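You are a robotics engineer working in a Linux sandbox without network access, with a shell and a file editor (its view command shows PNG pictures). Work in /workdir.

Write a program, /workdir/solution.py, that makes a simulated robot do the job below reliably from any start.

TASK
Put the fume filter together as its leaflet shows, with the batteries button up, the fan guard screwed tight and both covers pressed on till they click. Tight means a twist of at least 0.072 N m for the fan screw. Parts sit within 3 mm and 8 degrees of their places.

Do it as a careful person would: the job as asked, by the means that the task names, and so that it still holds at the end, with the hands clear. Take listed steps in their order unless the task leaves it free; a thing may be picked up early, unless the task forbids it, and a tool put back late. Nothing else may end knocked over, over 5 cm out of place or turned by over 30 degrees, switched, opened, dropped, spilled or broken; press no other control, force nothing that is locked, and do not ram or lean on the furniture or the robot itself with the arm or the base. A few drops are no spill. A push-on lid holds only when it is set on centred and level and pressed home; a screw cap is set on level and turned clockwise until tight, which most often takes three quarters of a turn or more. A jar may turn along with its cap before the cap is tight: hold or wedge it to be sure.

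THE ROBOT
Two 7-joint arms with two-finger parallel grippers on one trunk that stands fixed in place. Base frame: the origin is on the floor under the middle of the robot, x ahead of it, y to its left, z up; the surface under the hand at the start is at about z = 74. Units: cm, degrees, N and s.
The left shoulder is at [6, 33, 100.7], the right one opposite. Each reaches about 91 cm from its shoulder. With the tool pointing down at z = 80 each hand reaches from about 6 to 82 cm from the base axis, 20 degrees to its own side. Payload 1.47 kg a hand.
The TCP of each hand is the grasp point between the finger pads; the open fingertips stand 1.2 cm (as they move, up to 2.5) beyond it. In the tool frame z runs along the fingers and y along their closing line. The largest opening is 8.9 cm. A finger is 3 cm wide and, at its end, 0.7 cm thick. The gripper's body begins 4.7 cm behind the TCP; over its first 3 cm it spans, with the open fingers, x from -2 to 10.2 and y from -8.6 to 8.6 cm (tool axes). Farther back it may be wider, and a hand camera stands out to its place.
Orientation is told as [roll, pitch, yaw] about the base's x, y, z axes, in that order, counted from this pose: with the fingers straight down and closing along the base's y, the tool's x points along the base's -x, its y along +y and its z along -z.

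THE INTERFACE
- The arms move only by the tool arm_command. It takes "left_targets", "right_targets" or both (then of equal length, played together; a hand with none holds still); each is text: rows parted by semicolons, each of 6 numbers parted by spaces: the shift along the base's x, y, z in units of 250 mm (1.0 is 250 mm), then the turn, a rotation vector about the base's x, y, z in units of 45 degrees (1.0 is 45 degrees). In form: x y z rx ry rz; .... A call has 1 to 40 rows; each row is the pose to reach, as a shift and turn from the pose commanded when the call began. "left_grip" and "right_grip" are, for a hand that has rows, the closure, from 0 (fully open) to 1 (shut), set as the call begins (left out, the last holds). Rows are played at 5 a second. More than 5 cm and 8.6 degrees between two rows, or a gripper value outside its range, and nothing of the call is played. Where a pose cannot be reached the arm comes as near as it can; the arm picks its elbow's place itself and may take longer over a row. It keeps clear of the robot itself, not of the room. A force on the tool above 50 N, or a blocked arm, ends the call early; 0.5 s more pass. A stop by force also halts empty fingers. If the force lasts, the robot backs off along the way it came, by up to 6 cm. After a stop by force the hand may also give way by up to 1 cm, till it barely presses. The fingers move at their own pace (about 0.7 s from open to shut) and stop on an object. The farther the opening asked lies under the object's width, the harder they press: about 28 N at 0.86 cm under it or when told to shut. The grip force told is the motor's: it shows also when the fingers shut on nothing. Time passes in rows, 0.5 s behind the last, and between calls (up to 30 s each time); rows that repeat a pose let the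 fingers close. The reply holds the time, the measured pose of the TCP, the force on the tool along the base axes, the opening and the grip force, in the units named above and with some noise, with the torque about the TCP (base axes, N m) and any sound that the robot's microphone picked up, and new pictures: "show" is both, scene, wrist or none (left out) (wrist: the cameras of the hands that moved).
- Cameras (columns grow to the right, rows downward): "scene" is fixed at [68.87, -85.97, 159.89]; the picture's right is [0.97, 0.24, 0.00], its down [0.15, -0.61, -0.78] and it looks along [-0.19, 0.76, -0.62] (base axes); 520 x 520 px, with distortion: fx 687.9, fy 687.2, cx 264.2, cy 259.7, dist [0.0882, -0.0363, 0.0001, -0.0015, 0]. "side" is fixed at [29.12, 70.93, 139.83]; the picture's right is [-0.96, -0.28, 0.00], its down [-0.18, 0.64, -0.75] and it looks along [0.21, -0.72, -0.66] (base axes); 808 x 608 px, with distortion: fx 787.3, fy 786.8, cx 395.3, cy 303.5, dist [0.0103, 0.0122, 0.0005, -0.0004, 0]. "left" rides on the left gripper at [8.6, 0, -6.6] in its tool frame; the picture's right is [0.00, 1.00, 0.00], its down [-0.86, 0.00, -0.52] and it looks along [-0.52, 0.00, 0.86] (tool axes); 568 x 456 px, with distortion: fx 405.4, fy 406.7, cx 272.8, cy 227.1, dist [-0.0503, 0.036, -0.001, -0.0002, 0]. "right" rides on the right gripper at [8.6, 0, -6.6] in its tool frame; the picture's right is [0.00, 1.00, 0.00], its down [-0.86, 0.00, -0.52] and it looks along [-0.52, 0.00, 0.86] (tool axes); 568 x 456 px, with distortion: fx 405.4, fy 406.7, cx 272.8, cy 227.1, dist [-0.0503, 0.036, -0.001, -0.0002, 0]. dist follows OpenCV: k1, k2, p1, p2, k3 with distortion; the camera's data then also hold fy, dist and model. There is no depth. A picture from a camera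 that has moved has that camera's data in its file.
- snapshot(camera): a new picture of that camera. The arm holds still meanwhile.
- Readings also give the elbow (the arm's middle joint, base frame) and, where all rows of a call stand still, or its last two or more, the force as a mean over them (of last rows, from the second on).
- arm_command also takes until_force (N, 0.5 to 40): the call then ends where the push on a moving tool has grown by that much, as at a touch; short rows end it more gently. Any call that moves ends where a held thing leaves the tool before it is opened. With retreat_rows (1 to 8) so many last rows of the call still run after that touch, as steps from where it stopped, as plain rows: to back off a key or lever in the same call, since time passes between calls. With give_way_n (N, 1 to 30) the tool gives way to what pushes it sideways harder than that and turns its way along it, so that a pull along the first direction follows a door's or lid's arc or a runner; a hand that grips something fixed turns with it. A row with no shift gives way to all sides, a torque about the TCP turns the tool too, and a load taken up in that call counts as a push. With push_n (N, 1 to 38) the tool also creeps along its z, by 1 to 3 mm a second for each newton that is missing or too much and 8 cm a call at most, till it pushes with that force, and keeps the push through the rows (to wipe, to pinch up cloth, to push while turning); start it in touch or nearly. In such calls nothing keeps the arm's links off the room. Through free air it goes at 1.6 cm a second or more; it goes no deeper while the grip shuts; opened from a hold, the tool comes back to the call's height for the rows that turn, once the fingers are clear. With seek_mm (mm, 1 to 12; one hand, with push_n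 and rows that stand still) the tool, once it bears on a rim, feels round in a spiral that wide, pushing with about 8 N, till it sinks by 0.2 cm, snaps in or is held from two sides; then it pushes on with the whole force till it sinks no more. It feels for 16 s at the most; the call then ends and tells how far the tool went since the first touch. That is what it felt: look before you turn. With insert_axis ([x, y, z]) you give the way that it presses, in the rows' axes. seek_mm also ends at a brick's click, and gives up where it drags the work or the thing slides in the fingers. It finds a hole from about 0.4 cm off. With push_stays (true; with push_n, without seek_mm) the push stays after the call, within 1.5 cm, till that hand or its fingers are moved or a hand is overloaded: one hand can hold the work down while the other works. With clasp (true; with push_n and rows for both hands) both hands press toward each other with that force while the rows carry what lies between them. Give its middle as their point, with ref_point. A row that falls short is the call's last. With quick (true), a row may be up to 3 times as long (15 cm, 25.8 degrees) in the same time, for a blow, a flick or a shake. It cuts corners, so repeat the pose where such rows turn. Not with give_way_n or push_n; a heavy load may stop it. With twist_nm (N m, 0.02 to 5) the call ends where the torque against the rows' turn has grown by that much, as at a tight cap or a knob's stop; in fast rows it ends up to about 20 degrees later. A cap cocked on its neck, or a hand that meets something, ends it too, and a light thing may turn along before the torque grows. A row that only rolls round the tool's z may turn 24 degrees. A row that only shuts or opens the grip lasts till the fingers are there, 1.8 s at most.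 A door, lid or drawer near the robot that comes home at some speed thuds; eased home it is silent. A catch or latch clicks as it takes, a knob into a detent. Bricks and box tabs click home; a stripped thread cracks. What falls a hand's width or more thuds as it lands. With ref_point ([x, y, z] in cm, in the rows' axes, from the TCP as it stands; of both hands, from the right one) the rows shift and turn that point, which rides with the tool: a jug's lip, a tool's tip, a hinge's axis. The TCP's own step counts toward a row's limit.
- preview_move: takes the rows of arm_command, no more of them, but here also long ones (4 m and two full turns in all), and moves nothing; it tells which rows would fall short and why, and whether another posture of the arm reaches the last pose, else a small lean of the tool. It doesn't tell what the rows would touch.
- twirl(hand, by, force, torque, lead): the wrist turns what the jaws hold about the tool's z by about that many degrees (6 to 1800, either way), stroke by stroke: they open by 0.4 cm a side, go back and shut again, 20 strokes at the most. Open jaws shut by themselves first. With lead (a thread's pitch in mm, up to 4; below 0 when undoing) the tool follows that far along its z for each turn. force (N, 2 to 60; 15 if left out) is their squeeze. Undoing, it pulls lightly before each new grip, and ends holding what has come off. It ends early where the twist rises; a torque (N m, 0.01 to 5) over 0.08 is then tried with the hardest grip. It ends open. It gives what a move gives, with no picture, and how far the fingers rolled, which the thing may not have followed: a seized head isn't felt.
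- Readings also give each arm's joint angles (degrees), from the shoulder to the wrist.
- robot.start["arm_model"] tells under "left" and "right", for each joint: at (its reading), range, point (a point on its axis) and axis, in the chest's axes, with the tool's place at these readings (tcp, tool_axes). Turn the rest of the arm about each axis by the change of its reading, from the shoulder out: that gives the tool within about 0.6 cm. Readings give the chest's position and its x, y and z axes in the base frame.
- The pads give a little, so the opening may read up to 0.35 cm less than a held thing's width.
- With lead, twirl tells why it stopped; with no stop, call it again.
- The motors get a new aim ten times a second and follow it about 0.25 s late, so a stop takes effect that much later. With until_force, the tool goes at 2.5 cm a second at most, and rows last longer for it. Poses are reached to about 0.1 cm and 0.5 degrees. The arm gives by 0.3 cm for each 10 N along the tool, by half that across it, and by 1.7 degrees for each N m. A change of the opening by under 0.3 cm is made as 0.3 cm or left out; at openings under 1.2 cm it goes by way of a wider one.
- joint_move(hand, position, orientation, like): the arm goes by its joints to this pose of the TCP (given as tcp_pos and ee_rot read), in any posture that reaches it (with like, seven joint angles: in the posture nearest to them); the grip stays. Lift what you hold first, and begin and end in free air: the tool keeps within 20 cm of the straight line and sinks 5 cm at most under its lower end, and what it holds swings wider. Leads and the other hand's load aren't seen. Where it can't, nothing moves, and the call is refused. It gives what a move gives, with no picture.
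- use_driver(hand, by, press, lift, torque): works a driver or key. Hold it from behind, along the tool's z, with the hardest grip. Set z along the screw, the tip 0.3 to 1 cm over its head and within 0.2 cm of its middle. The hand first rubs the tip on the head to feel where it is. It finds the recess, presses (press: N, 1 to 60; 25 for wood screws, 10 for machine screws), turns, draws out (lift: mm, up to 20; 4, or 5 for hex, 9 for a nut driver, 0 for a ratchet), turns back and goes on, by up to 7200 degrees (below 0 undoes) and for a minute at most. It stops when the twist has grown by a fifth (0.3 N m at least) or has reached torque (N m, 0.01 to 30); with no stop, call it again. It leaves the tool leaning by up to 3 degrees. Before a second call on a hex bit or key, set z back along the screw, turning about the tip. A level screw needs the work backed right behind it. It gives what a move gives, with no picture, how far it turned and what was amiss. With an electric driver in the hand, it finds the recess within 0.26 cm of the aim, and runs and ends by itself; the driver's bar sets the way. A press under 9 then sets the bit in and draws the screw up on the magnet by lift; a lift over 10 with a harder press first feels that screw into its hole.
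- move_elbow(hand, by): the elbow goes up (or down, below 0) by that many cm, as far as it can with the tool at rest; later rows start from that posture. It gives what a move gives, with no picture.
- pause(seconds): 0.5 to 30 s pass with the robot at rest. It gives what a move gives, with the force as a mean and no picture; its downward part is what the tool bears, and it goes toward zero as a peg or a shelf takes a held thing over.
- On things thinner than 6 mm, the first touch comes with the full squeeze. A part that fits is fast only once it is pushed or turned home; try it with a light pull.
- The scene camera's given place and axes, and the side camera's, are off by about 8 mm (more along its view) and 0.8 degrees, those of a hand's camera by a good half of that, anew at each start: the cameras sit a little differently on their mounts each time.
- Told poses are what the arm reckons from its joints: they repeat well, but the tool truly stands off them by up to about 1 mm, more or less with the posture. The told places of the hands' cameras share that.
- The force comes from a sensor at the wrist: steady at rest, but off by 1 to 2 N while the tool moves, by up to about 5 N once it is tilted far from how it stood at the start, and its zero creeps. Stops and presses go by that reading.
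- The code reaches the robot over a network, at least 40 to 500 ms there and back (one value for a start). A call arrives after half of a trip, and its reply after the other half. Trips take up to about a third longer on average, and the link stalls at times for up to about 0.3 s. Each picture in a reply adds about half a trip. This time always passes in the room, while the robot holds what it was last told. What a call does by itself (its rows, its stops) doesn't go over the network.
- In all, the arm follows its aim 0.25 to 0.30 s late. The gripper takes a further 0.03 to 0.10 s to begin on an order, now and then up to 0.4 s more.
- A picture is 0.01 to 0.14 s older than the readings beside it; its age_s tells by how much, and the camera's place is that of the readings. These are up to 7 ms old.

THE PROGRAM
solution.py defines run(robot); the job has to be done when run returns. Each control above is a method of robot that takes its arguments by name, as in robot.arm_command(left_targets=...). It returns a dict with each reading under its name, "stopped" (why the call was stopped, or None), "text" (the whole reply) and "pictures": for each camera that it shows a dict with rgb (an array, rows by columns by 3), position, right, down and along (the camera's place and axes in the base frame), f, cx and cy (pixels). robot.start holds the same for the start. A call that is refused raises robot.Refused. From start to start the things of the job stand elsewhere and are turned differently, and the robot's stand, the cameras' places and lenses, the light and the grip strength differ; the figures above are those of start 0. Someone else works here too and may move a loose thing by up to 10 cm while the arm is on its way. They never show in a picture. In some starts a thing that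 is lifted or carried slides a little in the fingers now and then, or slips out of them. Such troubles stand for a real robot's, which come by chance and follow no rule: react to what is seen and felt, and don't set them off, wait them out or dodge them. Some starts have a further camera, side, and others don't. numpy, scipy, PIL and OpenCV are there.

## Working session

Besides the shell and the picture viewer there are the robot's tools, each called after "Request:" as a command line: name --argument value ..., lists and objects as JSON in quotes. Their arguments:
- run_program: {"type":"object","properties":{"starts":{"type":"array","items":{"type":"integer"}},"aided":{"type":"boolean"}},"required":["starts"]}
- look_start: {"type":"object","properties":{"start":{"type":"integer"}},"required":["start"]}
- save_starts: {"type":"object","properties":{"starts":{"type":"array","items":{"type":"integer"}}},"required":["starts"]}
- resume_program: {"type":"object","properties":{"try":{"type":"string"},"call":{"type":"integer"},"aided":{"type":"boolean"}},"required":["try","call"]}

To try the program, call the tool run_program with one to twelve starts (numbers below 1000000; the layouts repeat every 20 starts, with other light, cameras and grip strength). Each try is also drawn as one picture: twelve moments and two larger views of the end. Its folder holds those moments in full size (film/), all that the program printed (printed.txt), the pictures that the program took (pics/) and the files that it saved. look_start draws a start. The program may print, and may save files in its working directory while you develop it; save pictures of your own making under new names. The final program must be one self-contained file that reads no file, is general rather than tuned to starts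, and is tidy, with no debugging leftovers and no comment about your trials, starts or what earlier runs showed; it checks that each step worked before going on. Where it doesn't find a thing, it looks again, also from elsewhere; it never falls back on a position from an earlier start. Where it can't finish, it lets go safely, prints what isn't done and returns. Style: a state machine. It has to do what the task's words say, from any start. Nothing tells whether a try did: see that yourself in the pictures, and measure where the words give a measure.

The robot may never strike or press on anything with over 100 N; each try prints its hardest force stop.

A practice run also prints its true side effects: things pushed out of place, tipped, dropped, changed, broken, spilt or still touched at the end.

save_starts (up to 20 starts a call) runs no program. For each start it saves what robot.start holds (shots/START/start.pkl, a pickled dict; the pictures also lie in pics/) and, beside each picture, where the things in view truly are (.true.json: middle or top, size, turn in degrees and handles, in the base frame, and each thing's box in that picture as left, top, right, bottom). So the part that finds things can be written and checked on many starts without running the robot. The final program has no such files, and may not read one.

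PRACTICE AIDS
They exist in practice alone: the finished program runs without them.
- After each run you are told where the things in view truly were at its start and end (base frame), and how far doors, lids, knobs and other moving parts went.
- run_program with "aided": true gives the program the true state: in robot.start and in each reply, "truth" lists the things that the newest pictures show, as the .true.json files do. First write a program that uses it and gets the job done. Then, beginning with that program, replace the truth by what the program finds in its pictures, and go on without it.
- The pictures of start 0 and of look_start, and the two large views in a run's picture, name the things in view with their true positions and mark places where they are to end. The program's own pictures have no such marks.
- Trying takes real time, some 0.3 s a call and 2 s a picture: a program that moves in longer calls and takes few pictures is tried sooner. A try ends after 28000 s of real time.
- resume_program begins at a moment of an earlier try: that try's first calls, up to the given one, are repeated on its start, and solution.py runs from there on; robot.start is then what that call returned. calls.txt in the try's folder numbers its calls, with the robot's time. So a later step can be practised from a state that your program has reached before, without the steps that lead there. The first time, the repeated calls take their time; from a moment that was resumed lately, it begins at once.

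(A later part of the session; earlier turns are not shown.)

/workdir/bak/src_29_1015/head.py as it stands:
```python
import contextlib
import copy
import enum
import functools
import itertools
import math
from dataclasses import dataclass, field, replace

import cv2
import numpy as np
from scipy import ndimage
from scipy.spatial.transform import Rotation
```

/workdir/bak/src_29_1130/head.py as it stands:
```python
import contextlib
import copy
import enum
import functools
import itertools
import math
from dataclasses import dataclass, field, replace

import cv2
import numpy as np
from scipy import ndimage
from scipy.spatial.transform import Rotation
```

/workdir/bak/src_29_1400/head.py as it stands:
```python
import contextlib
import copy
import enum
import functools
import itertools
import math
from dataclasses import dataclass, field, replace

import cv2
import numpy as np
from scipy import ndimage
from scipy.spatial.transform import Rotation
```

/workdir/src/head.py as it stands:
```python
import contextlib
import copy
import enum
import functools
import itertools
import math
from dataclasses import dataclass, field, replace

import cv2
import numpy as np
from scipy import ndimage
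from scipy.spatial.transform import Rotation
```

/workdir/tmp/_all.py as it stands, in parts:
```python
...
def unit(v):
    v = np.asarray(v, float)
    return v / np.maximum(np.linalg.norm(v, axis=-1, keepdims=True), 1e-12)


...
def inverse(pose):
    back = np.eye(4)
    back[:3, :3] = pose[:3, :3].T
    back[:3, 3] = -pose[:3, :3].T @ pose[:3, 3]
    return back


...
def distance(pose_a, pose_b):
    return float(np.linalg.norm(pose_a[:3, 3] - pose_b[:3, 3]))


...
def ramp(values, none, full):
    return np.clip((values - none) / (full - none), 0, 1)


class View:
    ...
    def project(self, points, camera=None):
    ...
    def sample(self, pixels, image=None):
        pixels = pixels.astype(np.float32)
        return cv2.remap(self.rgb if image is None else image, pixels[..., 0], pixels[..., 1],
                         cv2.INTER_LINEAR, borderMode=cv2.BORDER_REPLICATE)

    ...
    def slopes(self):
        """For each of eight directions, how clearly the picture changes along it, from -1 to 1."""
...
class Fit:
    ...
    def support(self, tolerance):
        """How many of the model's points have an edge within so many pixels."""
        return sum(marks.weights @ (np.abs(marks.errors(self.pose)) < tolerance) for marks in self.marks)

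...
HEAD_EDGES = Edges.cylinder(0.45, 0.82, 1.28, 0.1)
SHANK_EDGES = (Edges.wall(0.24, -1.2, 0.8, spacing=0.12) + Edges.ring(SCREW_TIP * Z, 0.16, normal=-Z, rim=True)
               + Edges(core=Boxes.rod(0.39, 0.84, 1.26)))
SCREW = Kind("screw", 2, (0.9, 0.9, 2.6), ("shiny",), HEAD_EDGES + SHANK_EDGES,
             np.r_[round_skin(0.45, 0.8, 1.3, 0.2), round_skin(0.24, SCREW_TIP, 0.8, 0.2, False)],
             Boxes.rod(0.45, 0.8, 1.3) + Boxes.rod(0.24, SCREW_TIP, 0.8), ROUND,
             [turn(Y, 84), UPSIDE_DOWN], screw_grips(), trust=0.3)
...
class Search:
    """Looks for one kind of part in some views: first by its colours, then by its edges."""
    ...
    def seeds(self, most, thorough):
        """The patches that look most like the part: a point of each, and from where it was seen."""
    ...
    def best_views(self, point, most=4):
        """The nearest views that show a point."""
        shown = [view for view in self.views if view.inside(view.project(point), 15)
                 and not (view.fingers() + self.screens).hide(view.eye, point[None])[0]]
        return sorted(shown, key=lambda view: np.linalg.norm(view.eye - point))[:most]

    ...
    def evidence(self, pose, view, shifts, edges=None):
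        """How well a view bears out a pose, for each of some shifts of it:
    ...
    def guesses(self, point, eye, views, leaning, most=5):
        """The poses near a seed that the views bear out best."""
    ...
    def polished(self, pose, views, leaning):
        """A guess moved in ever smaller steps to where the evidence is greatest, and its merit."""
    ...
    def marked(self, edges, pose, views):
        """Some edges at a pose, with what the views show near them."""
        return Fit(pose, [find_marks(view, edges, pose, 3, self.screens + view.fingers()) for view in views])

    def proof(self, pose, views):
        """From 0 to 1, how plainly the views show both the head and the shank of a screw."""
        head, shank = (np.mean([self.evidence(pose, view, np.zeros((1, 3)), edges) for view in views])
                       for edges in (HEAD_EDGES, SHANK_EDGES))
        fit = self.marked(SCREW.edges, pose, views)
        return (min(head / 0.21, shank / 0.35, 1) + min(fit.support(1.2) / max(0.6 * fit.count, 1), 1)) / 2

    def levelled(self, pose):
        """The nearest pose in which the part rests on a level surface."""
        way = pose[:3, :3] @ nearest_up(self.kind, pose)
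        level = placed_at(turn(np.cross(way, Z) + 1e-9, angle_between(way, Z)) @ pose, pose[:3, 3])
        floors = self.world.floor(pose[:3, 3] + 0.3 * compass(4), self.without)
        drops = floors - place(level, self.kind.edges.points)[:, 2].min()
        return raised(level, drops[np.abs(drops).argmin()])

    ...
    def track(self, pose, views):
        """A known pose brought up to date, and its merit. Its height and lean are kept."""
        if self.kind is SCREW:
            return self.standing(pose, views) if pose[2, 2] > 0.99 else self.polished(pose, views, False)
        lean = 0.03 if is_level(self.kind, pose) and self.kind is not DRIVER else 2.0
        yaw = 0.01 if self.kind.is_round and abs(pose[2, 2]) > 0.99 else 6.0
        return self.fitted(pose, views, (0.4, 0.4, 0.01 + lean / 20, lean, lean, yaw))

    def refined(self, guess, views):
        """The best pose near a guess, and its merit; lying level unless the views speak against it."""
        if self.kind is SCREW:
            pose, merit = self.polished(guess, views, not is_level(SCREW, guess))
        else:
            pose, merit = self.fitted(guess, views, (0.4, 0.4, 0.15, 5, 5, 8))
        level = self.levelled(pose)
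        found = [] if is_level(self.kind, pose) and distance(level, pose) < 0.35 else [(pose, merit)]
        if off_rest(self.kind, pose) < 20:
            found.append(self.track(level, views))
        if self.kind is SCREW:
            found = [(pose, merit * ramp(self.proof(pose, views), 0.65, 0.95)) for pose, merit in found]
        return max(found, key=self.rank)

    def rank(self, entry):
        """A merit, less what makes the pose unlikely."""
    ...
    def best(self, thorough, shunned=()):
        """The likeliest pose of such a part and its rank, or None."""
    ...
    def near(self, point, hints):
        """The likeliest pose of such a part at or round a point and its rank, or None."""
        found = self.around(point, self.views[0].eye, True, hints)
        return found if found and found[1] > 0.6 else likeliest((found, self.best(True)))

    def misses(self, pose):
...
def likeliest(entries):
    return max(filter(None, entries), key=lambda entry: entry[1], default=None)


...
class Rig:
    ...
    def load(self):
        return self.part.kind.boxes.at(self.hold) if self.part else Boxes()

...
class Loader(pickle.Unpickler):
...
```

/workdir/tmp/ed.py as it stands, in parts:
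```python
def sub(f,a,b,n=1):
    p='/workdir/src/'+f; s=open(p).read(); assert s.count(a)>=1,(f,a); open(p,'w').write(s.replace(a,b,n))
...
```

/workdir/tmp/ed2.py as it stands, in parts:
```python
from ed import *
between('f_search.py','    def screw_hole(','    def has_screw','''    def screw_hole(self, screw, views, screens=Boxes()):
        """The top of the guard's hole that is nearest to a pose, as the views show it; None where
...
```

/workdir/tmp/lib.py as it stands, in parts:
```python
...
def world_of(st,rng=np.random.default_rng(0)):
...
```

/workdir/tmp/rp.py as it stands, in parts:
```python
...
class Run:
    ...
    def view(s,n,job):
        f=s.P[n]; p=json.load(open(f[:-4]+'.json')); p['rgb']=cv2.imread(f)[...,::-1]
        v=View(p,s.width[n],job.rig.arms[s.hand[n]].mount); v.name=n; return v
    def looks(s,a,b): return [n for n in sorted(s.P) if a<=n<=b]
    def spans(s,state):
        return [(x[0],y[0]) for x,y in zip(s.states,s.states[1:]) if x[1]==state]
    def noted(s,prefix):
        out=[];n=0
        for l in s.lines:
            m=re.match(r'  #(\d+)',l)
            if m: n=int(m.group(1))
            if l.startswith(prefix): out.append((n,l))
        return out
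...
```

```bash
cd /workdir/tmp; sed -n 40,60p lib.py; sed -n 200,368p ../src/c_vision.py
```

```text
    T=truth(st); w=World(); H=[t for t in T if t['kind']=='H'][0]['centre']
    w.housing=shift(H[0],H[1],78.5)@turn(Z,-90); w.leaflet=w.housing@shift(0,14.0,TABLE_TOP)@turn(X,62)
    for t in T:
        if t['kind'] in KIND and 'size' in t and t['kind']!='driver':
            k=KIND[t['kind']]; P=shift(*t['centre'])@turn(Z,t['yaw'])
            if k is SCREW: P=shift(*t['centre'][:2],75.25)@turn(Z,rng.uniform(0,360))@turn(Y,83)
            elif k is BATTERY and t['tilt']>5: P=shift(*t['centre'])@turn(Z,0 if t['tilt']<80 else 180)@turn(Y,t['tilt'])
            elif k is CARTRIDGE and t['tilt']>5: P=P@turn(Y,t['tilt'])
            elif t['tilt']>5:
                c=place(inverse(w.housing),t['centre']); out=w.housing[:3,:3]@(X if abs(c[0])-33>c[1]-11 else Y)
                P=shift(*t['centre'])@turn(np.cross(Z,out),t['tilt'])@turn(Z,t['yaw'])
            w.parts.append(Part(k,P))
    return w

def state(path):
    H,active,housing,leaflet,parts,arms,calls=pickle.load(open('/workdir/runs/'+path,'rb'))
    return H,{h:Mount(c,t) for h,(c,t,_) in arms.items()},parts

def surveyed(st):
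    run=os.path.basename(glob.glob(f'/workdir/runs/02[01]_start{st}')[0])
    H,out=pickle.load(open(f'/workdir/runs/{run}/cal.pkl','rb'))
            edges += cls(np.stack([middles[k], along[k], faces[k], faces[k], dark * upward[k]], 1))
        return edges

    @classmethod
    def rectangle(cls, middle, length, width, dark=0.0, normal=Z):
        """A level rectangle, dark as for a ring."""
        edges = cls()
        for out, along, reach, half in ((X, Y, length / 2, width / 2), (Y, X, width / 2, length / 2)):
            for side in (-1, 1):
                centre = middle + side * reach * out
                edges += cls.line(centre - half * along, centre + half * along,
                                  normal, normal, -dark * side * out)
        return edges

    @classmethod
    def box(cls, size):
        half, edges = np.diag(size) / 2, cls()
        for axis in range(3):
            for one, two in itertools.product((-1, 1), repeat=2):
                a, b = one * half[axis - 1], two * half[axis - 2]
                edges += cls.line(a + b - half[axis], a + b + half[axis], unit(a), unit(b))
        return edges


def box_skin(size, spacing=0.55):
    """Patches of a box's surface: their middles, and normals as long as their areas."""
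    patches = []
    for axis, side in itertools.product(range(3), (-1, 1)):
        counts = [1 if k == axis else max(2, round(size[k] / spacing)) for k in range(3)]
        steps = [[side / 2] if k == axis else (np.arange(n) + 0.5) / n - 0.5 for k, n in enumerate(counts)]
        normal = side * np.eye(3)[axis] * np.prod(size) / size[axis] / np.prod(counts)
        patches += [(np.multiply(step, size), normal) for step in itertools.product(*steps)]
    return np.array(patches)


def round_skin(radius, low, high, spacing=0.45, ends=True):
    """Patches of a cylinder about the z axis, as box_skin gives them."""
    count, outs = max(2, round((high - low) / spacing)), compass(12)
    patches = [(radius * out + z * Z, out * math.pi * radius * (high - low) / (6 * count))
               for z in low + (np.arange(count) + 0.5) * (high - low) / count for out in outs]
    return np.array(patches + [(0.7 * radius * out + z * Z, side * Z * math.pi * radius ** 2 / 6)
                               for z, side in ((low, -1), (high, 1)) for out in outs[::2] if ends])


@dataclass
class Marks:
    """Edge points of a model and where they were found in one view."""
    view: View
    points: np.ndarray
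    pixels: np.ndarray
    normals: np.ndarray
    weights: np.ndarray

    def errors(self, pose, camera=None):
        """How far the model's points lie off the edges found, in pixels."""
        off = self.view.project(place(pose, self.points), camera) - self.pixels
        return (off * self.normals).sum(1)


def edge_strength(slope, darker):
    """The strength of colour slopes; zero where they darken toward the wrong side."""
    return np.sqrt((slope ** 2).mean(-1)) * (slope.sum(-1) * darker[:, None] <= 0)


def best_slide(view, pixels, normals, darker, slide):
    """The shift of up to slide pixels that lays the whole model best on the picture's edges."""
    steps = np.linspace(-slide, slide, 2 * math.ceil(slide / 1.5) + 1)
    shifts = np.stack(np.meshgrid(steps, steps), -1).reshape(-1, 2)
    some = slice(None, None, 1 + len(pixels) // 160)
    spots, normals = pixels[some, None] + shifts, normals[some, None]
    slope = (view.sample(spots + 1.2 * normals, view.soft)
             - view.sample(spots - 1.2 * normals, view.soft)) / 2.4
    strength = edge_strength(slope, darker[some])
    merit = (strength / (strength + 3)).mean(0) * (1 - 0.04 * (shifts ** 2).sum(1) / slide ** 2)
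    return shifts[merit.argmax()]


def find_marks(view, edges, pose, reach, screens, slide=0):
    """Looks across each visible edge of a model, up to reach pixels, for the picture's edge."""
    seen = edges.at(pose)
    pixels = view.project(seen.points)
    keep = seen.facing(view.eye) & view.inside(pixels)
    keep[keep] = ~screens.hide(view.eye, seen.points[keep])
    if not keep.any():
        return Marks(view, np.zeros((0, 3)), np.zeros((0, 2)), np.zeros((0, 2)), np.zeros(0))
    points, pixels = seen.points[keep], pixels[keep]
    ways = unit(view.project(points + 0.01 * seen.ways[keep]) - pixels)
    normals = ways[:, ::-1] * (1, -1)
    darker = np.sign(((view.project(points + 0.01 * seen.dark[keep]) - pixels) * normals).sum(1))
    if slide:
        pixels = pixels + best_slide(view, pixels, normals, darker, slide)
    steps = np.arange(-reach - 3, reach + 3.01, 0.5)
    across = pixels[:, None] + steps[None, :, None] * normals[:, None]
    profile = sum(view.sample(across + beside * ways[:, None]) for beside in (-2, -0.7, 0.7, 2)) / 4
    strength = edge_strength(2 * ndimage.gaussian_filter1d(profile, 1.6, axis=1, order=1), darker)
    peaks = (strength >= np.roll(strength, 1, 1)) & (strength > np.roll(strength, -1, 1))
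    merit = np.sqrt(strength) * np.exp(-0.8 * (steps / reach) ** 2) * peaks * (np.abs(steps) <= reach)
    best, each = np.clip(merit.argmax(1), 1, len(steps) - 2), np.arange(len(points))
    before, top, after = (strength[each, best + k] for k in (-1, 0, 1))
    offset = steps[best] + 0.25 * np.clip((after - before) / (2 * top - before - after + 1e-6), -1, 1)
    weights = np.clip((top - 0.6) / 2.5, 0, 1) * (merit[each, best] > 0)
    return Marks(view, edges.points[keep], pixels + offset[:, None] * normals, normals, weights)


def robust_solve(errors_of, weights, spreads, scale, prior=None, rounds=3):
    """Gauss-Newton for small steps that make the errors (pixels) least, with outliers
    beyond about scale left out. Each step is drawn to -prior as if known to its spread."""
    spreads = np.asarray(spreads, float)
    prior = np.zeros(len(spreads)) if prior is None else prior
    errors = errors_of(np.zeros(len(spreads)))
    slopes = np.column_stack([(errors_of(1e-3 * way) - errors) / 1e-3 for way in np.eye(len(spreads))])
    step = np.zeros(len(spreads))
    for _ in range(rounds):
        trust = weights / (1 + ((errors + slopes @ step) / scale) ** 2) ** 2
        step = np.linalg.solve(slopes.T * trust @ slopes + np.diag(spreads ** -2.0),
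                               -slopes.T * trust @ errors - prior / spreads ** 2)
    return step


FAR = ((5, 25), (4, 8), (3, 0), (3, 0), (2, 0), (2, 0))  # rounds of a fit: reach and slide
WIDE = ((10, 12), (8, 0), (6, 0), (5, 0), (4, 0), (3, 0))
NEAR = ((4, 7), (4, 0), (3, 0), (2, 0), (2, 0))
HELD = ((4, 7), (4, 0), (3, 0), (3, 0))


@dataclass
class Fit:
    pose: np.ndarray
    marks: list

    @property
    def count(self):
        return sum(len(marks.points) for marks in self.marks)

    def support(self, tolerance):
        """How many of the model's points have an edge within so many pixels."""
        return sum(marks.weights @ (np.abs(marks.errors(self.pose)) < tolerance) for marks in self.marks)

    def share_within(self, tolerance):
        return self.support(tolerance) / max(self.count, 12)

    @property
    def share(self):
        """The share of the model's visible edges that the pictures bear out."""
        return self.share_within(0.9)


def fit_pose(views, edges, guess, spreads, rounds, screens=Boxes(), pivot=None):
    """Moves a model from a guess till its edges lie on the pictures'. The guess is good to its
    spreads along and about the axes of pivot: by default the base's axes at the model's middle."""
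    pivot = shift(*guess[:3, 3]) if pivot is None else pivot
    local, step = inverse(pivot) @ guess, np.zeros(6)
    for reach, slide in rounds:
        marks = [find_marks(view, edges, pivot @ nudge(step) @ local, reach, screens + view.fingers(), slide)
                 for view in views]
        step = step + robust_solve(
            lambda more: np.concatenate([m.errors(pivot @ nudge(step + more) @ local) for m in marks]),
            np.concatenate([m.weights for m in marks]), spreads, 30 if slide else reach / 2.5, step)
    return Fit(pivot @ nudge(step) @ local, marks)


def refit(views, edges, guess, spreads, screens):
    """The best fit near a guess or farther along the bench, where the views bear that out better."""
    best = fit_pose(views, edges, guess, spreads, NEAR, screens)
    fits = [fit_pose(views, edges, best.pose @ shift(along), spreads, NEAR[1:], screens)
            for along in (-0.3, 0.3, -0.6, 0.6)]
    fits.append(fit_pose(views, edges, guess, np.multiply(spreads, (5, 5, 1, 1, 1, 4)), FAR, screens))
    most = max(fit.count for fit in [best] + fits)
    return max([best] + fits, key=lambda fit: fit.support(0.9) - (0.04 * most + 15) * min(2, distance(fit.pose, guess)))
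```

```bash
cd /workdir/tmp; cat > s_b.py <<'E'
"""screw candidates with features, in the views of the first survey and its inspects"""
from rp import *
def feats(S,pose,views):
    z=np.zeros((1,3))
    head,shank=(np.mean([S.evidence(pose,v,z,e) for v in views]) for e in (HEAD_EDGES,SHANK_EDGES))
    fit=S.marked(SCREW.edges,pose,views)
    d=np.mean([np.linalg.norm(v.eye-pose[:3,3]) for v in views])
    # calm of the ground round it
    side=unit(np.cross(Z,pose[:3,2])+1e-9); ax=unit(pose[:3,2]*(1,1,0)+1e-9)
    ring=np.array([pose[:3,3]+a*ax+b*side for a in np.arange(-1.8,1.81,.3) for b in (-1.0,1.0,-1.25,1.25)]+[pose[:3,3]+a*ax+b*side for a in (-2,2,-2.3,2.3) for b in np.arange(-.9,.91,.3)])
    calm=np.mean([v.sample(v.project(ring)[None],v.slopes.max(0).astype(np.float32))[0].mean() for v in views])
    return dict(head=head,shank=shank,s12=fit.support(1.2)/max(fit.count,1),s18=fit.support(1.8)/max(fit.count,1),s25=fit.support(2.5)/max(fit.count,1),n=fit.count,d=d,nv=len(views),calm=calm,proof=S.proof(pose,views))
out=[]
for name in sys.argv[2:]:
    R=Run(name); st=int(name.split('start')[1])
    try: x=[x for x in R.states if x[1]=='PLAN'][0]
    except IndexError: continue
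    job=Loader(io.BytesIO(x[2])).load(); w=job.world
    for a in ('mishaps',): setattr(w,a,[])
    w.parts=[p for p in w.parts if p.kind is not SCREW]
    W=world_of(st); tr=[w.housing@inverse(W.housing)@p.pose for p in W.parts if p.kind is SCREW]
    a,b=R.spans('SURVEY')[0]; L=R.looks(a,b)
    groups=[(L[:12],'far')]
    for n,l in R.noted('inspect screw'):
        if n<=b and len(groups)<4: groups.append(([c for c in L if c<=n][-4:],'close'))
    for calls,tag in groups:
        views=[R.view(n,job) for n in calls]; S=Search(w,SCREW,views)
        for point,eye in S.seeds(7,True):
            bv=S.best_views(point)
            if not bv: continue
            for leaning in (False,True):
                c=[]
                for g in S.guesses(point,eye,bv[:3],leaning,2):
                    pose,m=S.polished(g,bv,leaning)
                    if not leaning: pose,m=S.track(S.levelled(pose),bv)
                    c.append((pose,m))
                if not c: continue
                pose,m=max(c,key=lambda e:e[1]); f=feats(S,pose,bv)
                f.update(run=name,tag=tag,m=m,lean=leaning,pen=S.rank((pose,m))-m,off=min([np.linalg.norm((pose-t)[:2,3]) for t in tr]+[99]),at=(inverse(w.housing)@pose)[:3,3],calls=[v.name for v in bv],pose=pose)
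                out.append(f)
                if f['off']<0.6: break
    pickle.dump(out,open(sys.argv[1],'wb')); print(name,len(out),flush=True)
E
export OMP_NUM_THREADS=1; (timeout 1500 python3 s_b.py sb1.pkl 046_start49 046_start43 046_start46 046_start51 046_start52 046_start56 046_start57 046_start58 035_start29 032_start30 > sb1.log 2>&1 &) ; timeout 560 python3 s_b.py sb2.pkl 045_start39 045_start41 045_start45 045_start54 035_start37 035_start38 035_start32 032_start28 032_start35 031_start22 031_start27 > sb2.log 2>&1; tail -n 3 sb1.log sb2.log
```

```text
==> sb1.log <==
046_start52 98
046_start56 117
046_start57 150

==> sb2.log <==
032_start35 155
031_start22 170
031_start27 183
```

```bash
cd /workdir/tmp; sleep 100; tail -n1 sb1.log; cat > s_c.py <<'E'
import pickle,numpy as np
from lib import *
D=pickle.load(open('sb1.pkl','rb'))+pickle.load(open('sb2.pkl','rb'))
for f in D: f['rank']=f['m']*float(ramp(f['proof'],.65,.95))+f['pen']-.2*(f['nv']==1)
keys='m head shank s12 s18 s25 calm proof rank'.split()
for tag in ('far','close'):
  for nv in ((1,),(2,3,4)):
    for lab,sel in (('true',lambda f:f['off']<.6),('false',lambda f:f['off']>2 and f['pen']>-.5)):
        A=[f for f in D if f['tag']==tag and f['nv'] in nv and sel(f)]
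        if not A: continue
        q=(0,5,25,50) if lab=='true' else (50,90,97,100)
        print(tag,nv,lab,len(A),' | '.join(k+' '+' '.join(f'{x:.2f}' for x in np.percentile([f[k] for f in A],q)) for k in keys))
print('low true'); 
for f in sorted([f for f in D if f['off']<.6],key=lambda f:f['rank'])[:10]: print(f['run'],f['tag'],f['nv'],*[f'{k}={f[k]:.2f}' for k in keys+['d','pen']])
print('high false')
for f in sorted([f for f in D if f['off']>2],key=lambda f:-f['rank'])[:10]: print(f['run'],f['tag'],f['nv'],f['lean'],f['at'].round(1),*[f'{k}={f[k]:.2f}' for k in keys+['d']])
E
python3 s_c.py
```

```text
032_start30 215
far (2, 3, 4) true 21 m 0.61 0.62 0.74 0.82 | head 0.11 0.15 0.17 0.22 | shank 0.28 0.28 0.31 0.34 | s12 0.39 0.44 0.51 0.61 | s18 0.58 0.58 0.72 0.75 | s25 0.73 0.73 0.83 0.89 | calm 0.14 0.14 0.18 0.20 | proof 0.67 0.70 0.87 0.90 | rank -0.87 -0.86 0.51 0.66
far (2, 3, 4) false 33 m 0.28 0.44 0.49 0.57 | head 0.15 0.22 0.27 0.32 | shank 0.44 0.54 0.54 0.56 | s12 0.45 0.56 0.60 0.68 | s18 0.62 0.76 0.78 0.78 | s25 0.72 0.84 0.88 0.88 | calm 0.39 0.45 0.45 0.47 | proof 0.68 0.87 1.00 1.00 | rank 0.00 0.26 0.37 0.37
close (1,) true 7 m 0.81 0.85 0.95 1.03 | head 0.23 0.24 0.25 0.28 | shank 0.25 0.27 0.33 0.37 | s12 0.31 0.35 0.47 0.56 | s18 0.54 0.56 0.69 0.80 | s25 0.92 0.92 0.94 0.97 | calm 0.18 0.18 0.19 0.20 | proof 0.62 0.68 0.88 0.95 | rank -0.20 0.01 0.62 0.75
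close (1,) false 43 m 0.58 0.91 1.03 1.09 | head 0.20 0.31 0.35 0.37 | shank 0.35 0.45 0.48 0.49 | s12 0.47 0.65 0.70 0.73 | s18 0.62 0.80 0.89 0.90 | s25 0.75 0.88 0.96 1.00 | calm 0.30 0.39 0.42 0.43 | proof 0.81 0.96 0.99 1.00 | rank 0.04 0.49 0.77 0.82
close (2, 3, 4) true 58 m 0.49 0.62 0.72 0.80 | head 0.11 0.14 0.20 0.23 | shank 0.25 0.29 0.33 0.38 | s12 0.39 0.43 0.52 0.64 | s18 0.55 0.62 0.72 0.81 | s25 0.73 0.78 0.84 0.91 | calm 0.09 0.10 0.13 0.16 | proof 0.58 0.76 0.86 0.99 | rank -1.00 0.24 0.56 0.74
close (2, 3, 4) false 84 m 0.28 0.57 0.68 0.74 | head 0.14 0.24 0.27 0.33 | shank 0.26 0.39 0.41 0.44 | s12 0.40 0.58 0.63 1.00 | s18 0.55 0.74 0.78 1.00 | s25 0.68 0.85 0.88 1.00 | calm 0.23 0.31 0.34 0.36 | proof 0.66 0.79 0.87 0.95 | rank 0.00 0.16 0.25 0.48
low true
046_start52 close 4 m=0.61 head=0.11 shank=0.31 s12=0.39 s18=0.55 s25=0.73 calm=0.27 proof=0.58 rank=-1.00 d=20.24 pen=-1.00
035_start32 close 4 m=0.54 head=0.13 shank=0.31 s12=0.47 s18=0.62 s25=0.80 calm=0.26 proof=0.70 rank=-0.90 d=20.13 pen=-1.00
046_start52 far 3 m=0.72 head=0.16 shank=0.34 s12=0.39 s18=0.58 s25=0.73 calm=0.33 proof=0.70 rank=-0.87 d=31.04 pen=-1.00
035_start32 far 3 m=0.61 head=0.15 shank=0.34 s12=0.44 s18=0.58 s25=0.73 calm=0.32 proof=0.72 rank=-0.86 d=30.79 pen=-1.00
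031_start27 close 1 m=0.81 head=0.28 shank=0.25 s12=0.31 s18=0.60 s25=0.95 calm=0.28 proof=0.62 rank=-0.20 d=36.78 pen=0.00
032_start35 close 4 m=0.62 head=0.13 shank=0.34 s12=0.43 s18=0.60 s25=0.81 calm=0.26 proof=0.67 rank=0.04 d=20.67 pen=0.00
032_start35 far 4 m=0.76 head=0.11 shank=0.40 s12=0.50 s18=0.69 s25=0.83 calm=0.24 proof=0.67 rank=0.05 d=29.47 pen=0.00
045_start45 close 4 m=0.49 head=0.16 shank=0.32 s12=0.54 s18=0.76 s25=0.91 calm=0.17 proof=0.82 rank=0.27 d=20.80 pen=0.00
046_start49 close 4 m=0.73 head=0.21 shank=0.25 s12=0.49 s18=0.64 s25=0.81 calm=0.19 proof=0.77 rank=0.30 d=18.50 pen=0.00
046_start49 close 4 m=0.74 head=0.21 shank=0.26 s12=0.49 s18=0.67 s25=0.80 calm=0.19 proof=0.78 rank=0.33 d=18.50 pen=0.00
high false
035_start29 close 1 True [-39.7  -3.6  -3.5] m=1.09 head=0.36 shank=0.41 s12=0.73 s18=0.78 s25=0.88 calm=0.38 proof=1.00 rank=0.82 d=27.55
045_start54 close 1 True [-3.2  0.4  1.2] m=1.06 head=0.20 shank=0.45 s12=0.57 s18=0.62 s25=0.77 calm=0.42 proof=0.95 rank=0.78 d=19.98
045_start54 close 1 False [-3.4  1.   0.8] m=0.91 head=0.20 shank=0.49 s12=0.66 s18=0.70 s25=0.82 calm=0.39 proof=0.97 rank=0.71 d=20.44
046_start56 close 1 True [-23.4 -19.4  -2.6] m=0.95 head=0.32 shank=0.37 s12=0.61 s18=0.81 s25=0.89 calm=0.20 proof=1.00 rank=0.68 d=26.03
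035_start37 close 1 True [-39.7 -16.7  -3.5] m=0.87 head=0.25 shank=0.47 s12=0.51 s18=0.64 s25=0.64 calm=0.38 proof=0.92 rank=0.52 d=29.35
035_start37 close 2 False [-24.3 -20.7  -3.2] m=0.74 head=0.26 shank=0.24 s12=0.62 s18=0.75 s25=0.90 calm=0.30 proof=0.84 rank=0.48 d=26.72
035_start29 close 2 True [-39.9   0.2  -3.7] m=0.49 head=0.22 shank=0.36 s12=0.54 s18=0.76 s25=0.85 calm=0.32 proof=0.95 rank=0.42 d=27.15
035_start29 close 1 True [-33.4 -16.7  -2.4] m=0.89 head=0.27 shank=0.47 s12=0.47 s18=0.61 s25=0.77 calm=0.35 proof=0.89 rank=0.39 d=25.94
035_start37 far 2 True [-8.8  0.7  1.6] m=0.44 head=0.32 shank=0.47 s12=0.60 s18=0.77 s25=0.84 calm=0.36 proof=1.00 rank=0.37 d=25.67
032_start35 far 2 True [-8.1  0.7  1.6] m=0.57 head=0.23 shank=0.32 s12=0.50 s18=0.61 s25=0.68 calm=0.44 proof=0.88 rank=0.37 d=25.10
```

```bash
cd /workdir/tmp; cat >> s_c.py <<'E'
print()
for f in sorted([f for f in D if f['off']>2 and f['nv']>2 and f['pen']>-.5],key=lambda f:-f['m'])[:8]: print(f['run'],f['tag'],f['nv'],f['lean'],f['at'].round(1),*[f'{k}={f[k]:.2f}' for k in keys+['d']])
def ev(name,fn):
    for f in D: f['r2']=fn(f)+f['pen']
    t=sorted(f['r2'] for f in D if f['off']<.6 and f['nv']>1 and f['pen']>-.5); n=sorted((f['r2'] for f in D if f['off']>2),reverse=True)
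    print(name,'true',np.round(t[:9],2),'<.6:',sum(x<.6 for x in t),'/',len(t),'false',np.round(n[:7],2))
ev('old',lambda f:f['m']*ramp(f['proof'],.65,.95)-.2*(f['nv']==1))
for k,lo,hi in ((1,.4,.65),(2,.15,.45),(2,.2,.5),(1.5,.3,.55)):
    ev(f'calm{k,lo,hi}',lambda f:f['m']*max(ramp(f['proof'],.65,.95),ramp(f['proof']-k*f['calm'],lo,hi))-.4*(f['nv']==1))
for b in (.03,.05,.07):
    ev(f'nv{b}',lambda f:f['m']*ramp(f['proof']+b*(f['nv']-2),.65,.95)-.3*(f['nv']==1))
E
python3 s_c.py | tail -18
```

```text
032_start35 far 2 True [-8.1  0.7  1.6] m=0.57 head=0.23 shank=0.32 s12=0.50 s18=0.61 s25=0.68 calm=0.44 proof=0.88 rank=0.37 d=25.10

045_start54 close 3 True [ 5.4 -3.7  0.5] m=0.70 head=0.16 shank=0.41 s12=0.48 s18=0.66 s25=0.78 calm=0.18 proof=0.79 rank=0.25 d=20.03
035_start37 close 4 True [-28.6 -19.7  -2.2] m=0.70 head=0.24 shank=0.21 s12=0.46 s18=0.67 s25=0.83 calm=0.23 proof=0.69 rank=-0.04 d=23.15
045_start54 close 3 False [ 5.3 -3.7  0.8] m=0.67 head=0.14 shank=0.41 s12=0.50 s18=0.69 s25=0.83 calm=0.19 proof=0.75 rank=0.23 d=19.79
045_start54 close 3 False [ 5.7 -3.7  0.8] m=0.65 head=0.15 shank=0.39 s12=0.49 s18=0.65 s25=0.79 calm=0.19 proof=0.76 rank=0.25 d=19.78
046_start51 close 3 True [13.4 -8.4 -2.8] m=0.63 head=0.21 shank=0.41 s12=0.33 s18=0.47 s25=0.62 calm=0.20 proof=0.77 rank=0.19 d=20.69
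046_start51 close 3 True [-9.4 -4.4 -1.6] m=0.59 head=0.26 shank=0.28 s12=0.35 s18=0.52 s25=0.72 calm=0.23 proof=0.70 rank=0.03 d=20.74
046_start51 close 3 False [13.3 -8.3 -3.2] m=0.59 head=0.19 shank=0.41 s12=0.33 s18=0.51 s25=0.60 calm=0.19 proof=0.72 rank=0.14 d=21.09
032_start35 close 4 True [-9.5 15.7 -3.5] m=0.58 head=0.11 shank=0.33 s12=0.31 s18=0.51 s25=0.66 calm=0.27 proof=0.51 rank=-0.07 d=20.52
old true [0.04 0.05 0.27 0.3  0.33 0.36 0.36 0.39 0.39] <.6: 20 / 75 false [0.82 0.78 0.71 0.68 0.52 0.48 0.42]
calm(1, 0.4, 0.65) true [0.04 0.1  0.38 0.39 0.48 0.53 0.57 0.62 0.64] <.6: 7 / 75 false [0.62 0.58 0.51 0.51 0.48 0.48 0.46]
calm(2, 0.15, 0.45) true [0.04 0.11 0.36 0.39 0.49 0.56 0.59 0.62 0.62] <.6: 7 / 75 false [0.62 0.58 0.57 0.52 0.51 0.51 0.48]
calm(2, 0.2, 0.5) true [0.04 0.05 0.36 0.39 0.44 0.46 0.49 0.55 0.59] <.6: 9 / 75 false [0.62 0.58 0.51 0.48 0.48 0.46 0.42]
calm(1.5, 0.3, 0.55) true [0.04 0.05 0.36 0.39 0.49 0.54 0.58 0.58 0.62] <.6: 8 / 75 false [0.62 0.58 0.54 0.51 0.48 0.48 0.48]
nv0.03 true [0.17 0.2  0.37 0.45 0.48 0.51 0.51 0.51 0.54] <.6: 16 / 75 false [0.72 0.59 0.58 0.58 0.48 0.42 0.37]
nv0.05 true [0.25 0.31 0.44 0.51 0.54 0.55 0.57 0.58 0.58] <.6: 9 / 75 false [0.72 0.58 0.53 0.51 0.48 0.42 0.37]
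nv0.07 true [0.33 0.41 0.49 0.51 0.55 0.57 0.58 0.64 0.64] <.6: 7 / 75 false [0.65 0.52 0.48 0.47 0.44 0.42 0.42]
```

```bash
cd /workdir/tmp; cat ed.py; python3 - <<'E'
from ed import *
sub('f_search','''            found = [(pose, merit * ramp(self.proof(pose, views), 0.65, 0.95)) for pose, merit in found]
''','''            needed = 1.07 - 0.06 * len(views)  # the fewer the views, the more plainly they have to show it
            found = [(pose, merit * ramp(self.proof(pose, views), needed - 0.3, needed)) for pose, merit in found]
''')
sub('f_search','''        return found if found and found[1] > 0.6 else likeliest((found, self.best(True)))
''','''        if found and found[1] > 0.6:
            return found
        other = self.best(True)
        if found and other and found[1] > 0.4 and distance(found[0], other[0]) > 5:
            return found
        return likeliest((found, other))
''')
E
./lg 046_start49 560 930 n | cut -c1-190 | grep -v -E "^(hole|housing|at take|in rack|guard|sight|before)" | grep -v -E "== (PLAN)" | tail -62
```

```text
def sub(f,a,b,n=1):
    p='/workdir/src/'+f; s=open(p).read(); assert s.count(a)>=1,(f,a); open(p,'w').write(s.replace(a,b,n))
def between(f,a,z,b):
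    """replace from the start of a up to (not including) z"""
    p='/workdir/src/'+f; s=open(p).read(); i=s.index(a); j=s.index(z,i+1) if z else len(s); open(p,'w').write(s[:i]+b+s[j:])
plan screw right FIT rack tilt 38 w 0.9 2.7 cost 2.43 [ 8.19 -17.17 -3.24 20.21 82.26 -22.59] [14.8 -8.5 -1.75 0. 0. 0. ]
== TAKE @752 screw setbacks=0 cpu=553 wall=2466
holder [-0.02 0.11 -0. -0. 0. 0.06] 0.95 81
== FIT @766 screw setbacks=0 cpu=554 wall=2501
hold screw [-0.54 0.03 3.05] [-1.19 -0.01 0.93] [0.04 0.03 0.06] 0.9 100
aimed [-0.03 0.02 0.93 -0.09 0.13 -0.01]
lowered [-0.04 -0.02 0.09 -0.09 0.13 -0.01]
lowered [-0.04 -0.01 -0.29 -0.09 0.13 -0.01]
== CHECK @778 screw setbacks=0 cpu=554 wall=2530
holder [-0.01 0.04 -0. -0. 0. 0.21] 0.89 84
holder [-0.01 0.05 -0. -0. -0. 0.21] 0.89 84
plan screw left FIT tilt 0 w 0.9 2.7 cost 1.25 [ 14.79 -8.46 -2.3 0. 0. 150. ] [ 5.5 -2.7 1.2 0. 0. 150. ]
== TAKE @779 screw setbacks=0.5 cpu=555 wall=2532
holder [-0.06 0.13 0. 0. -0. 0.14] 0.87 89
holder [-0.05 0.08 -0. 0. -0. 0.2 ] 0.76 80
== FIT @790 screw setbacks=0.5 cpu=556 wall=2549
hold screw [-0.09 -0.02 3.24] [ 0.83 -2.04 0. ] [-0.05 -0.02 -0. ] 0.33 102
aimed [ 0.01 0.07 2.01 -0.02 0.09 0.35]
lowered [0.01 0.06 0.09 0.08 0.26 0.34]
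lowered [-0.02 0.06 -0.08 -0.02 0.09 0.35]
twirl 's rolled: 1160.0\nstrokes: 7' | screw [54.2 2.0 79.6] y-82 t0; screw [48.8 2.1 79.5] y11 t0; using [51.5 7.5 76.9] y-90 t0
== CHECK @808 screw setbacks=0.5 cpu=556 wall=2793
plan screwdriver right DRIVE tilt 0 w 3.3 5.1 cost 0.24 [26.51 -9.49 1.16 -0.15 -0.67 9.84] [26.5 -9.5 1.15 0. 0. 9.84]
== TAKE @809 screwdriver setbacks=0 cpu=557 wall=2794
== DRIVE @818 screwdriver setbacks=0 cpu=557 wall=2811
hold screwdriver [-0.08 0.02 3.2 ] [-0.39 0.35 -0.67] [-0.08 0.02 0.09] 0.63 300
driver hold [ -0.08 0.02 3.2 0.41 0.61 179.33]
 tip [5.51 2.74 2.39]
hold screwdriver [-0.13 0.01 3.26] [-0.08 0.11 0.02] [-0.06 -0.01 0.06] 0.62 312
driver hold [ -0.13 0.01 3.26 0.59 0.74 179.35]
pped: the twist has grown tip [5.34 2.87 1.87]
hold screwdriver [-0.07 0.01 3.17] [ 0.08 -0.31 0.5 ] [ 0.06 -0. -0.09] 0.65 314
driver hold [ -0.07 0.01 3.17 0.11 0.62 179.85]
pped: the twist has grown tip [ 5.44 -2.57 1.96]
== FIT @848 screwdriver setbacks=0 cpu=564 wall=3174
hold screwdriver [-0.14 0.01 3.25] [ 0.01 0.21 -0.6 ] [-0.07 -0. 0.08] 0.64 310
holder [-0. 0.42 -0. 0. 0. 0.14] 0.96 47
aimed [ 0.09 0.02 3.24 -0.13 0.48 -0.28]
lowered [ 0.06 -0.03 0.02 -0.15 0.57 -0.18]
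lowered [ 0.11 -0.01 -0. -0.13 0.48 -0.18]
== CHECK @861 screwdriver setbacks=0 cpu=566 wall=3203
seated? [26.48 -9.12 1.16 -0.69 -0.94 10.43] 0.42
plan blue cover right FIT tilt 0 w 5.7 7.5 cost 1.18 [ -5.15 -20.29 -2.43 -0.05 0.08 59.65] [-2.1 -0. 1.2 0. 0. 0. ]
== TAKE @862 blue cover setbacks=0 cpu=567 wall=3205
== FIT @870 blue cover setbacks=0 cpu=567 wall=3217
slid? 0.79 0.78
hold blue cover [ 0.01 -0.01 1.62] [0.31 0.3 0.04] [-0.06 -0.01 0.03] 0.69 282
aimed [-0.03 -0. 2.19 0.14 0.18 -0.27]
lowered [ 0.07 -0.01 0.34 0.13 -0.32 -0.17]
sought [-0.01 0.11 -0.06 -0.07 -0.12 -0.07] ped in row 1: it sank and bears again or is held from two sides; the commanded pose is now the measured one
plan green cover left FIT tilt 0 w 5.4 7.2 cost 1.85 [-28.69 -19.2 -2.43 0.03 0.12 144.8 ] [ -7.4 0. 1.2 -0. 0. 180. ]
== TAKE @884 green cover setbacks=0 cpu=569 wall=3257
plan green cover left FIT tilt 0 w 5.4 7.2 cost 3.02 [-28.58 -19.5 -2.43 -0.09 0.03 -34.42] [-7.4 0. 1.2 0. 0. 0. ]
== TAKE @889 green cover setbacks=0.5 cpu=569 wall=3264
== FIT @897 green cover setbacks=0.5 cpu=570 wall=3277
slid? 0.78 0.78
hold green cover [-0.36 -0.03 1.66] [ 0.21 -0.06 -0.12] [-0.01 -0.03 -0. ] 0.7 210
aimed [-0.1 -0.04 2.12 0.01 -0.05 -0.1 ]
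lowered [-0.06 -0.02 0.08 -0.49 0.05 -0.6 ]
== PRESS @912 green cover setbacks=0.5 cpu=572 wall=3319
== FINISH @921 setbacks=0 cpu=572 wall=3346
END cpu=572Traceback (most recent call last):
  File "<stdin>", line 2, in <module>
  File "/workdir/tmp/ed.py", line 2, in sub
    p='/workdir/src/'+f; s=open(p).read(); assert s.count(a)>=1,(f,a); open(p,'w').write(s.replace(a,b,n))
                           ~~~~^^^
FileNotFoundError: [Errno 2] No such file or directory: '/workdir/src/f_search'
```

```bash
cd /workdir/tmp; python3 - <<'E'
from ed import *
sub('f_search.py','''            found = [(pose, merit * ramp(self.proof(pose, views), 0.65, 0.95)) for pose, merit in found]
''','''            needed = 1.07 - 0.06 * len(views)  # the fewer the views, the more plainly they have to show it
            found = [(pose, merit * ramp(self.proof(pose, views), needed - 0.3, needed)) for pose, merit in found]
''')
sub('f_search.py','''        return found if found and found[1] > 0.6 else likeliest((found, self.best(True)))
''','''        if found and found[1] > 0.6:
            return found
        other = self.best(True)
        if found and other and found[1] > 0.4 and distance(found[0], other[0]) > 5:
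            return found
        return likeliest((found, other))
''')
E
./lg 046_start49 903 921 | cut -c1-200;  ./lg 046_start49 660 740 n | cut -c1-200 | grep -v -E "^(hole|housing|at take|in rack|guard|sight|before)" | tail -22
```

```text
 #903 l n=1 {uf: 4} p=[51.56 15.13 83.62] r=[0.5 0.2 -90.5] f=[-0.1 -0.2 -0.6] w=5.44
 #904 l n=1 {uf: 4} p=[51.43 15.15 83.4] r=[0.4 0.2 -90.5] f=[0.1 0.0 -0.3] w=5.44
aimed [-0.1 -0.04 2.12 0.01 -0.05 -0.1 ]
 #905 l n=10 {uf: 3} p=[51.45 15.14 82.77] r=[0.4 0.2 -90.5] f=[-0.3 -0.3 -0.4] w=5.44
 #906 l n=6 {uf: 3} p=[51.45 15.14 81.59] r=[0.4 0.2 -90.5] f=[0.0 -0.1 -0.3] w=5.44 row 6: TOUCH
 #907 l n=3 {uf: 3} p=[51.48 15.2 81.35] r=[0.4 0.2 -90.5] f=[-0.2 -0.3 0.2] w=5.44 row 3: TOUCH
 #908 l n=2 {uf: 3} p=[51.48 15.19 81.36] r=[0.3 -0.3 -91.0] f=[0.0 -0.4 0.2] w=5.44 row 2: TOUCH
lowered [-0.06 -0.02 0.08 -0.49 0.05 -0.6 ]
 #909 l n=8 {'push_n': 12} p=[51.55 15.17 81.34] r=[0.4 -0.3 -91.0] f=[-3.8 1.3 11.2] w=5.44
 #910 l n=8 {'push_n': 22} p=[51.56 15.15 81.32] r=[0.5 -0.2 -90.9] f=[-8.5 3.0 21.4] w=5.44
 #911 l n=1 {'grip': 0.298} p=[51.58 15.16 81.3] r=[0.4 -0.2 -91.0] f=[0.0 -0.1 -0.5] w=6.28
 #912 l n=3 p=[51.44 15.16 85.21] r=[0.4 -0.2 -91.0] f=[0.2 0.0 -0.2] w=6.28
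== PRESS @912 green cover setbacks=0.5 cpu=572 wall=3319
 #913 l n=1 {'grip': 1.0} p=[51.44 15.16 85.22] r=[0.4 -0.2 -91.0] f=[-0.2 0.0 -0.3] w=0.0
 #914 l joint_mov n=1 p=[51.54 14.76 87.28] r=[0.0 0.1 90.0] f=[0.4 -0.4 -0.3] w=0.0
 #915 l n=10 {uf: 3} p=[51.55 14.72 83.37] r=[0.0 0.1 90.1] f=[0.0 0.0 0.4] w=0.0 row 10: TOUCH
 #916 l n=2 {uf: 3} p=[51.55 14.75 83.37] r=[-0.2 0.2 90.0] f=[0.4 -0.2 0.3] w=0.0 row 2: TOUCH
 #917 l n=8 {'push_n': 20} p=[51.66 14.69 83.29] r=[-0.2 0.0 90.2] f=[-7.5 3.1 20.7] w=0.0
 #918 l n=8 {'push_n': 30} p=[51.67 14.68 83.27] r=[-0.2 0.0 90.3] f=[-12.4 5.0 30.2] w=0.0
 #919 l n=8 {'push_n': 38} p=[51.58 14.69 83.18] r=[-0.2 0.0 90.3] f=[-16.4 6.8 37.9] w=0.0 {'heard': 'snap'}
 #920 l n=4 p=[51.46 14.94 87.16] r=[0.2 0.0 89.7] f=[0.1 -0.3 -0.5] w=0.0
 #921 l n=1 {'grip': 0.0} p=[51.48 14.94 87.17] r=[0.2 0.0 89.7] f=[0.0 -0.1 -0.2] w=8.88
== PLAN @921 setbacks=0 cpu=572 wall=3346
== FINISH @921 setbacks=0 cpu=572 wall=3346
== CHECK @661 screw setbacks=2.0 cpu=464 wall=2044
holder [-0.01 0.14 -0. -0. -0. 0.22] 0.85 89
holder [-0.01 0.15 -0. -0. -0. 0.21] 0.85 89
== PLAN @662 screw setbacks=2.5 cpu=464 wall=2045
plan screw left FIT tilt 0 w 0.9 2.7 cost 1.17 [ 14.79 -8.36 -2.3 0. 0. 150. ] [ 5.5 2.7 1.2 0. 0. 150. ]
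== TAKE @662 screw setbacks=2.5 cpu=465 wall=2045
holder [-0.02 0.17 0. 0. -0. 0.28] 0.86 89
holder [-0.06 0.17 0. 0. -0. 0.3 ] 0.77 80
== FIT @670 screw setbacks=2.5 cpu=465 wall=2057
hold screw [0.01 0.05 3.26] [-2.97 1.83 0.01] [ 0.03 0.05 -0. ] 0.67 98
aimed [-0.01 -0.01 2.11 0.03 -0.28 -0. ]
lowered [ 0.04 0.05 0.16 0.39 -0.26 0.1 ]
lowered [ 0.01 0.06 0.01 0.26 -0.08 0.01]
twirl 's rolled: 537.0\nstrokes: 9' | screw [54.1 2.0 79.6] y-82 t0; screw [34.2 -0.6 75.2] y130 t83; using [51.5 7.5 76.9] y-90 t0
== CHECK @689 screw setbacks=2.5 cpu=466 wall=2238
== PLAN @690 screw setbacks=0 cpu=466 wall=2239
== SURVEY @690 screw setbacks=0 cpu=466 wall=2239
holder [-0.05 0.09 0. -0. -0. -0.13] 0.81 217
holder [-0.06 0.05 -0. 0. 0. 0.12] 0.94 94
found screw [-32.85 -17.44 -2.42 -31.33 26.35 96.37] 0.8
inspect screw (([-27.52 -6.33 -2.14 71.44 60.29 -79.5 ]) (0.61))
inspect screw (([-24.13 -19.98 -2.46 68.81 119.97 -28.63]) (0.52))
```

```bash
cd /workdir/tmp; for r in 045_start39 045_start41 045_start45 045_start54 046_start43 046_start46 046_start49 046_start51 046_start52 046_start56 046_start57 046_start58; do echo "$r: $(grep '^hold screw ' ../runs/$r/log.txt | awk '{printf "%s ", $(NF-1)}') | $(grep -o "rolled: [0-9.]*.nstrokes: [0-9]*" ../runs/$r/log.txt | sed 's/rolled: //; s/.nstrokes: /\//' | tr '\n' ' ') | $(grep -c '== PRESS' ../runs/$r/log.txt) | $(grep '^TROUBLE' ../runs/$r/log.txt | cut -c9- | tr '\n' ';')"; done
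```

```text
045_start39: 0.74 0.3 0.74 0.68 0.8  | 1170.0/7 1170.0/7  | 0 | the fingers met something;
045_start41: 0.73 0.79 0.34 0.85 0.75  | 980.0/6 1160.0/7  | 0 | the part is not where it was;
045_start45: 0.84 0.66 0.8 0.81 0.73  | 1160.0/7 995.0/8  | 1 | 
045_start54: 0.88 0.67 0.81 0.75 0.74  | 1160.0/7 1170.0/7  | 1 | the part is not where it was;
046_start43: 0.83 0.59 0.86 0.36 0.51 0.63  | 1160.0/7 1180.0/7  | 0 | the fingers missed the part;
046_start46: 0.44 0.7 0.71 0.78 0.63  | 801.0/7 1160.0/7  | 0 | the part has left the fingers;
046_start49: 0.72 0.8 0.28 0.44 0.67 0.9 0.33  | 537.0/9 1160.0/7  | 1 | the part is not seen in the fingers;
046_start51: 0.56 0.91 0.68 0.57 0.77  | 1180.0/7 1160.0/7  | 0 | the fingers missed the part;
046_start52: 0.51 0.69 0.58 0.55 0.77  | 1054.0/9 978.0/7  | 0 | 
046_start56: 0.45 0.71 0.64 0.69 0.82 0.61  | 1190.0/8 1200.0/8  | 1 | the part has left the fingers;
046_start57: 0.8 0.72 0.82 0.81 0.68  | 1000.0/7 1190.0/8  | 0 | 
046_start58: 0.68 0.64 0.77 0.78 0.67 0.68  | 1160.0/7 1160.0/7  | 0 | the arm finds no way;
```

```bash
cd /workdir/tmp; for r in $(ls ../runs | grep -E "^0(3[1-9]|4)"); do f=../runs/$r/log.txt; [ -f $f ] && s=$(grep "snap'" $f | sed -E "s/.*(arm_comma|joint_mov) n=[0-9]+ (\{[^}]*\}).* f=(\[[^]]*\]) w=([0-9.]+).*/\2 w=\4 \3/; s/'//g; s/push_n: /p/; s/until_force: /u/; s/, seek_mm: 2.5/s/" | tr '\n' ' ') && [ -n "$s" ] && echo "$r $s"; done | cut -c1-160
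```

```text
031_start27 {p22} w=5.73 [-7.1, -3.5, 22.3] {p8s} w=5.44 [0.1, 1.0, 0.9] 
035_start32 {p30} w=0.0 [-12.2, 10.2, 30.0] {p8s} w=5.45 [0.5, 0.8, 0.7] 
035_start37 {p8s} w=5.72 [1.3, -1.4, 0.3] {p30} w=0.0 [-12.0, 6.4, 30.7] 
035_start38 {p22} w=5.72 [-8.0, 4.7, 21.6] {p8s} w=5.45 [-0.7, -0.1, -0.9] 
044_start32 {p8s} w=5.76 [0.6, 0.0, 0.7] {p30} w=0.0 [-12.3, -10.6, 30.3] 
045_start39 {p22} w=5.73 [-7.7, -6.0, 22.1] {p8s} w=5.45 [-0.5, -1.2, 1.7] 
045_start41 {p22} w=5.71 [-9.1, -6.0, 21.7] {p8s} w=5.45 [0.8, -0.6, 0.4] 
045_start45 {p22} w=5.73 [-10.6, -6.4, 21.4] {p38} w=0.0 [-18.7, 9.3, 38.2] 
045_start54 {p30} w=0.0 [-12.2, -10.9, 29.1] {p22} w=5.44 [-13.3, 5.0, 21.4] 
046_start43 {p22} w=5.72 [-11.8, -7.4, 21.7] {p8s} w=5.44 [0.4, 0.0, 0.7] 
046_start46 {p8s} w=5.74 [0.4, -0.2, 1.2] {p8s} w=5.44 [0.6, -0.7, 0.8] 
046_start49 {p8s} w=5.72 [0.5, 0.3, 0.4] {p38} w=0.0 [-16.4, 6.8, 37.9] 
046_start51 {p8s} w=5.76 [0.9, -0.1, 0.5] {p8s} w=5.45 [0.4, -0.3, 0.4] 
046_start52 {p8s} w=5.71 [1.3, -0.7, 1.0] {p22} w=5.44 [-7.1, 5.4, 21.3] 
046_start56 {p22} w=5.76 [-5.7, 5.1, 23.1] {p30} w=0.0 [-12.6, 9.4, 29.9] 
046_start57 {p8s} w=5.77 [0.0, 0.0, 1.1] {p22} w=5.43 [-8.3, 2.9, 22.2] 
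046_start58 {p22} w=5.73 [-12.0, 6.5, 21.8] {p8s} w=5.43 [-0.2, 0.5, 0.7] 
```

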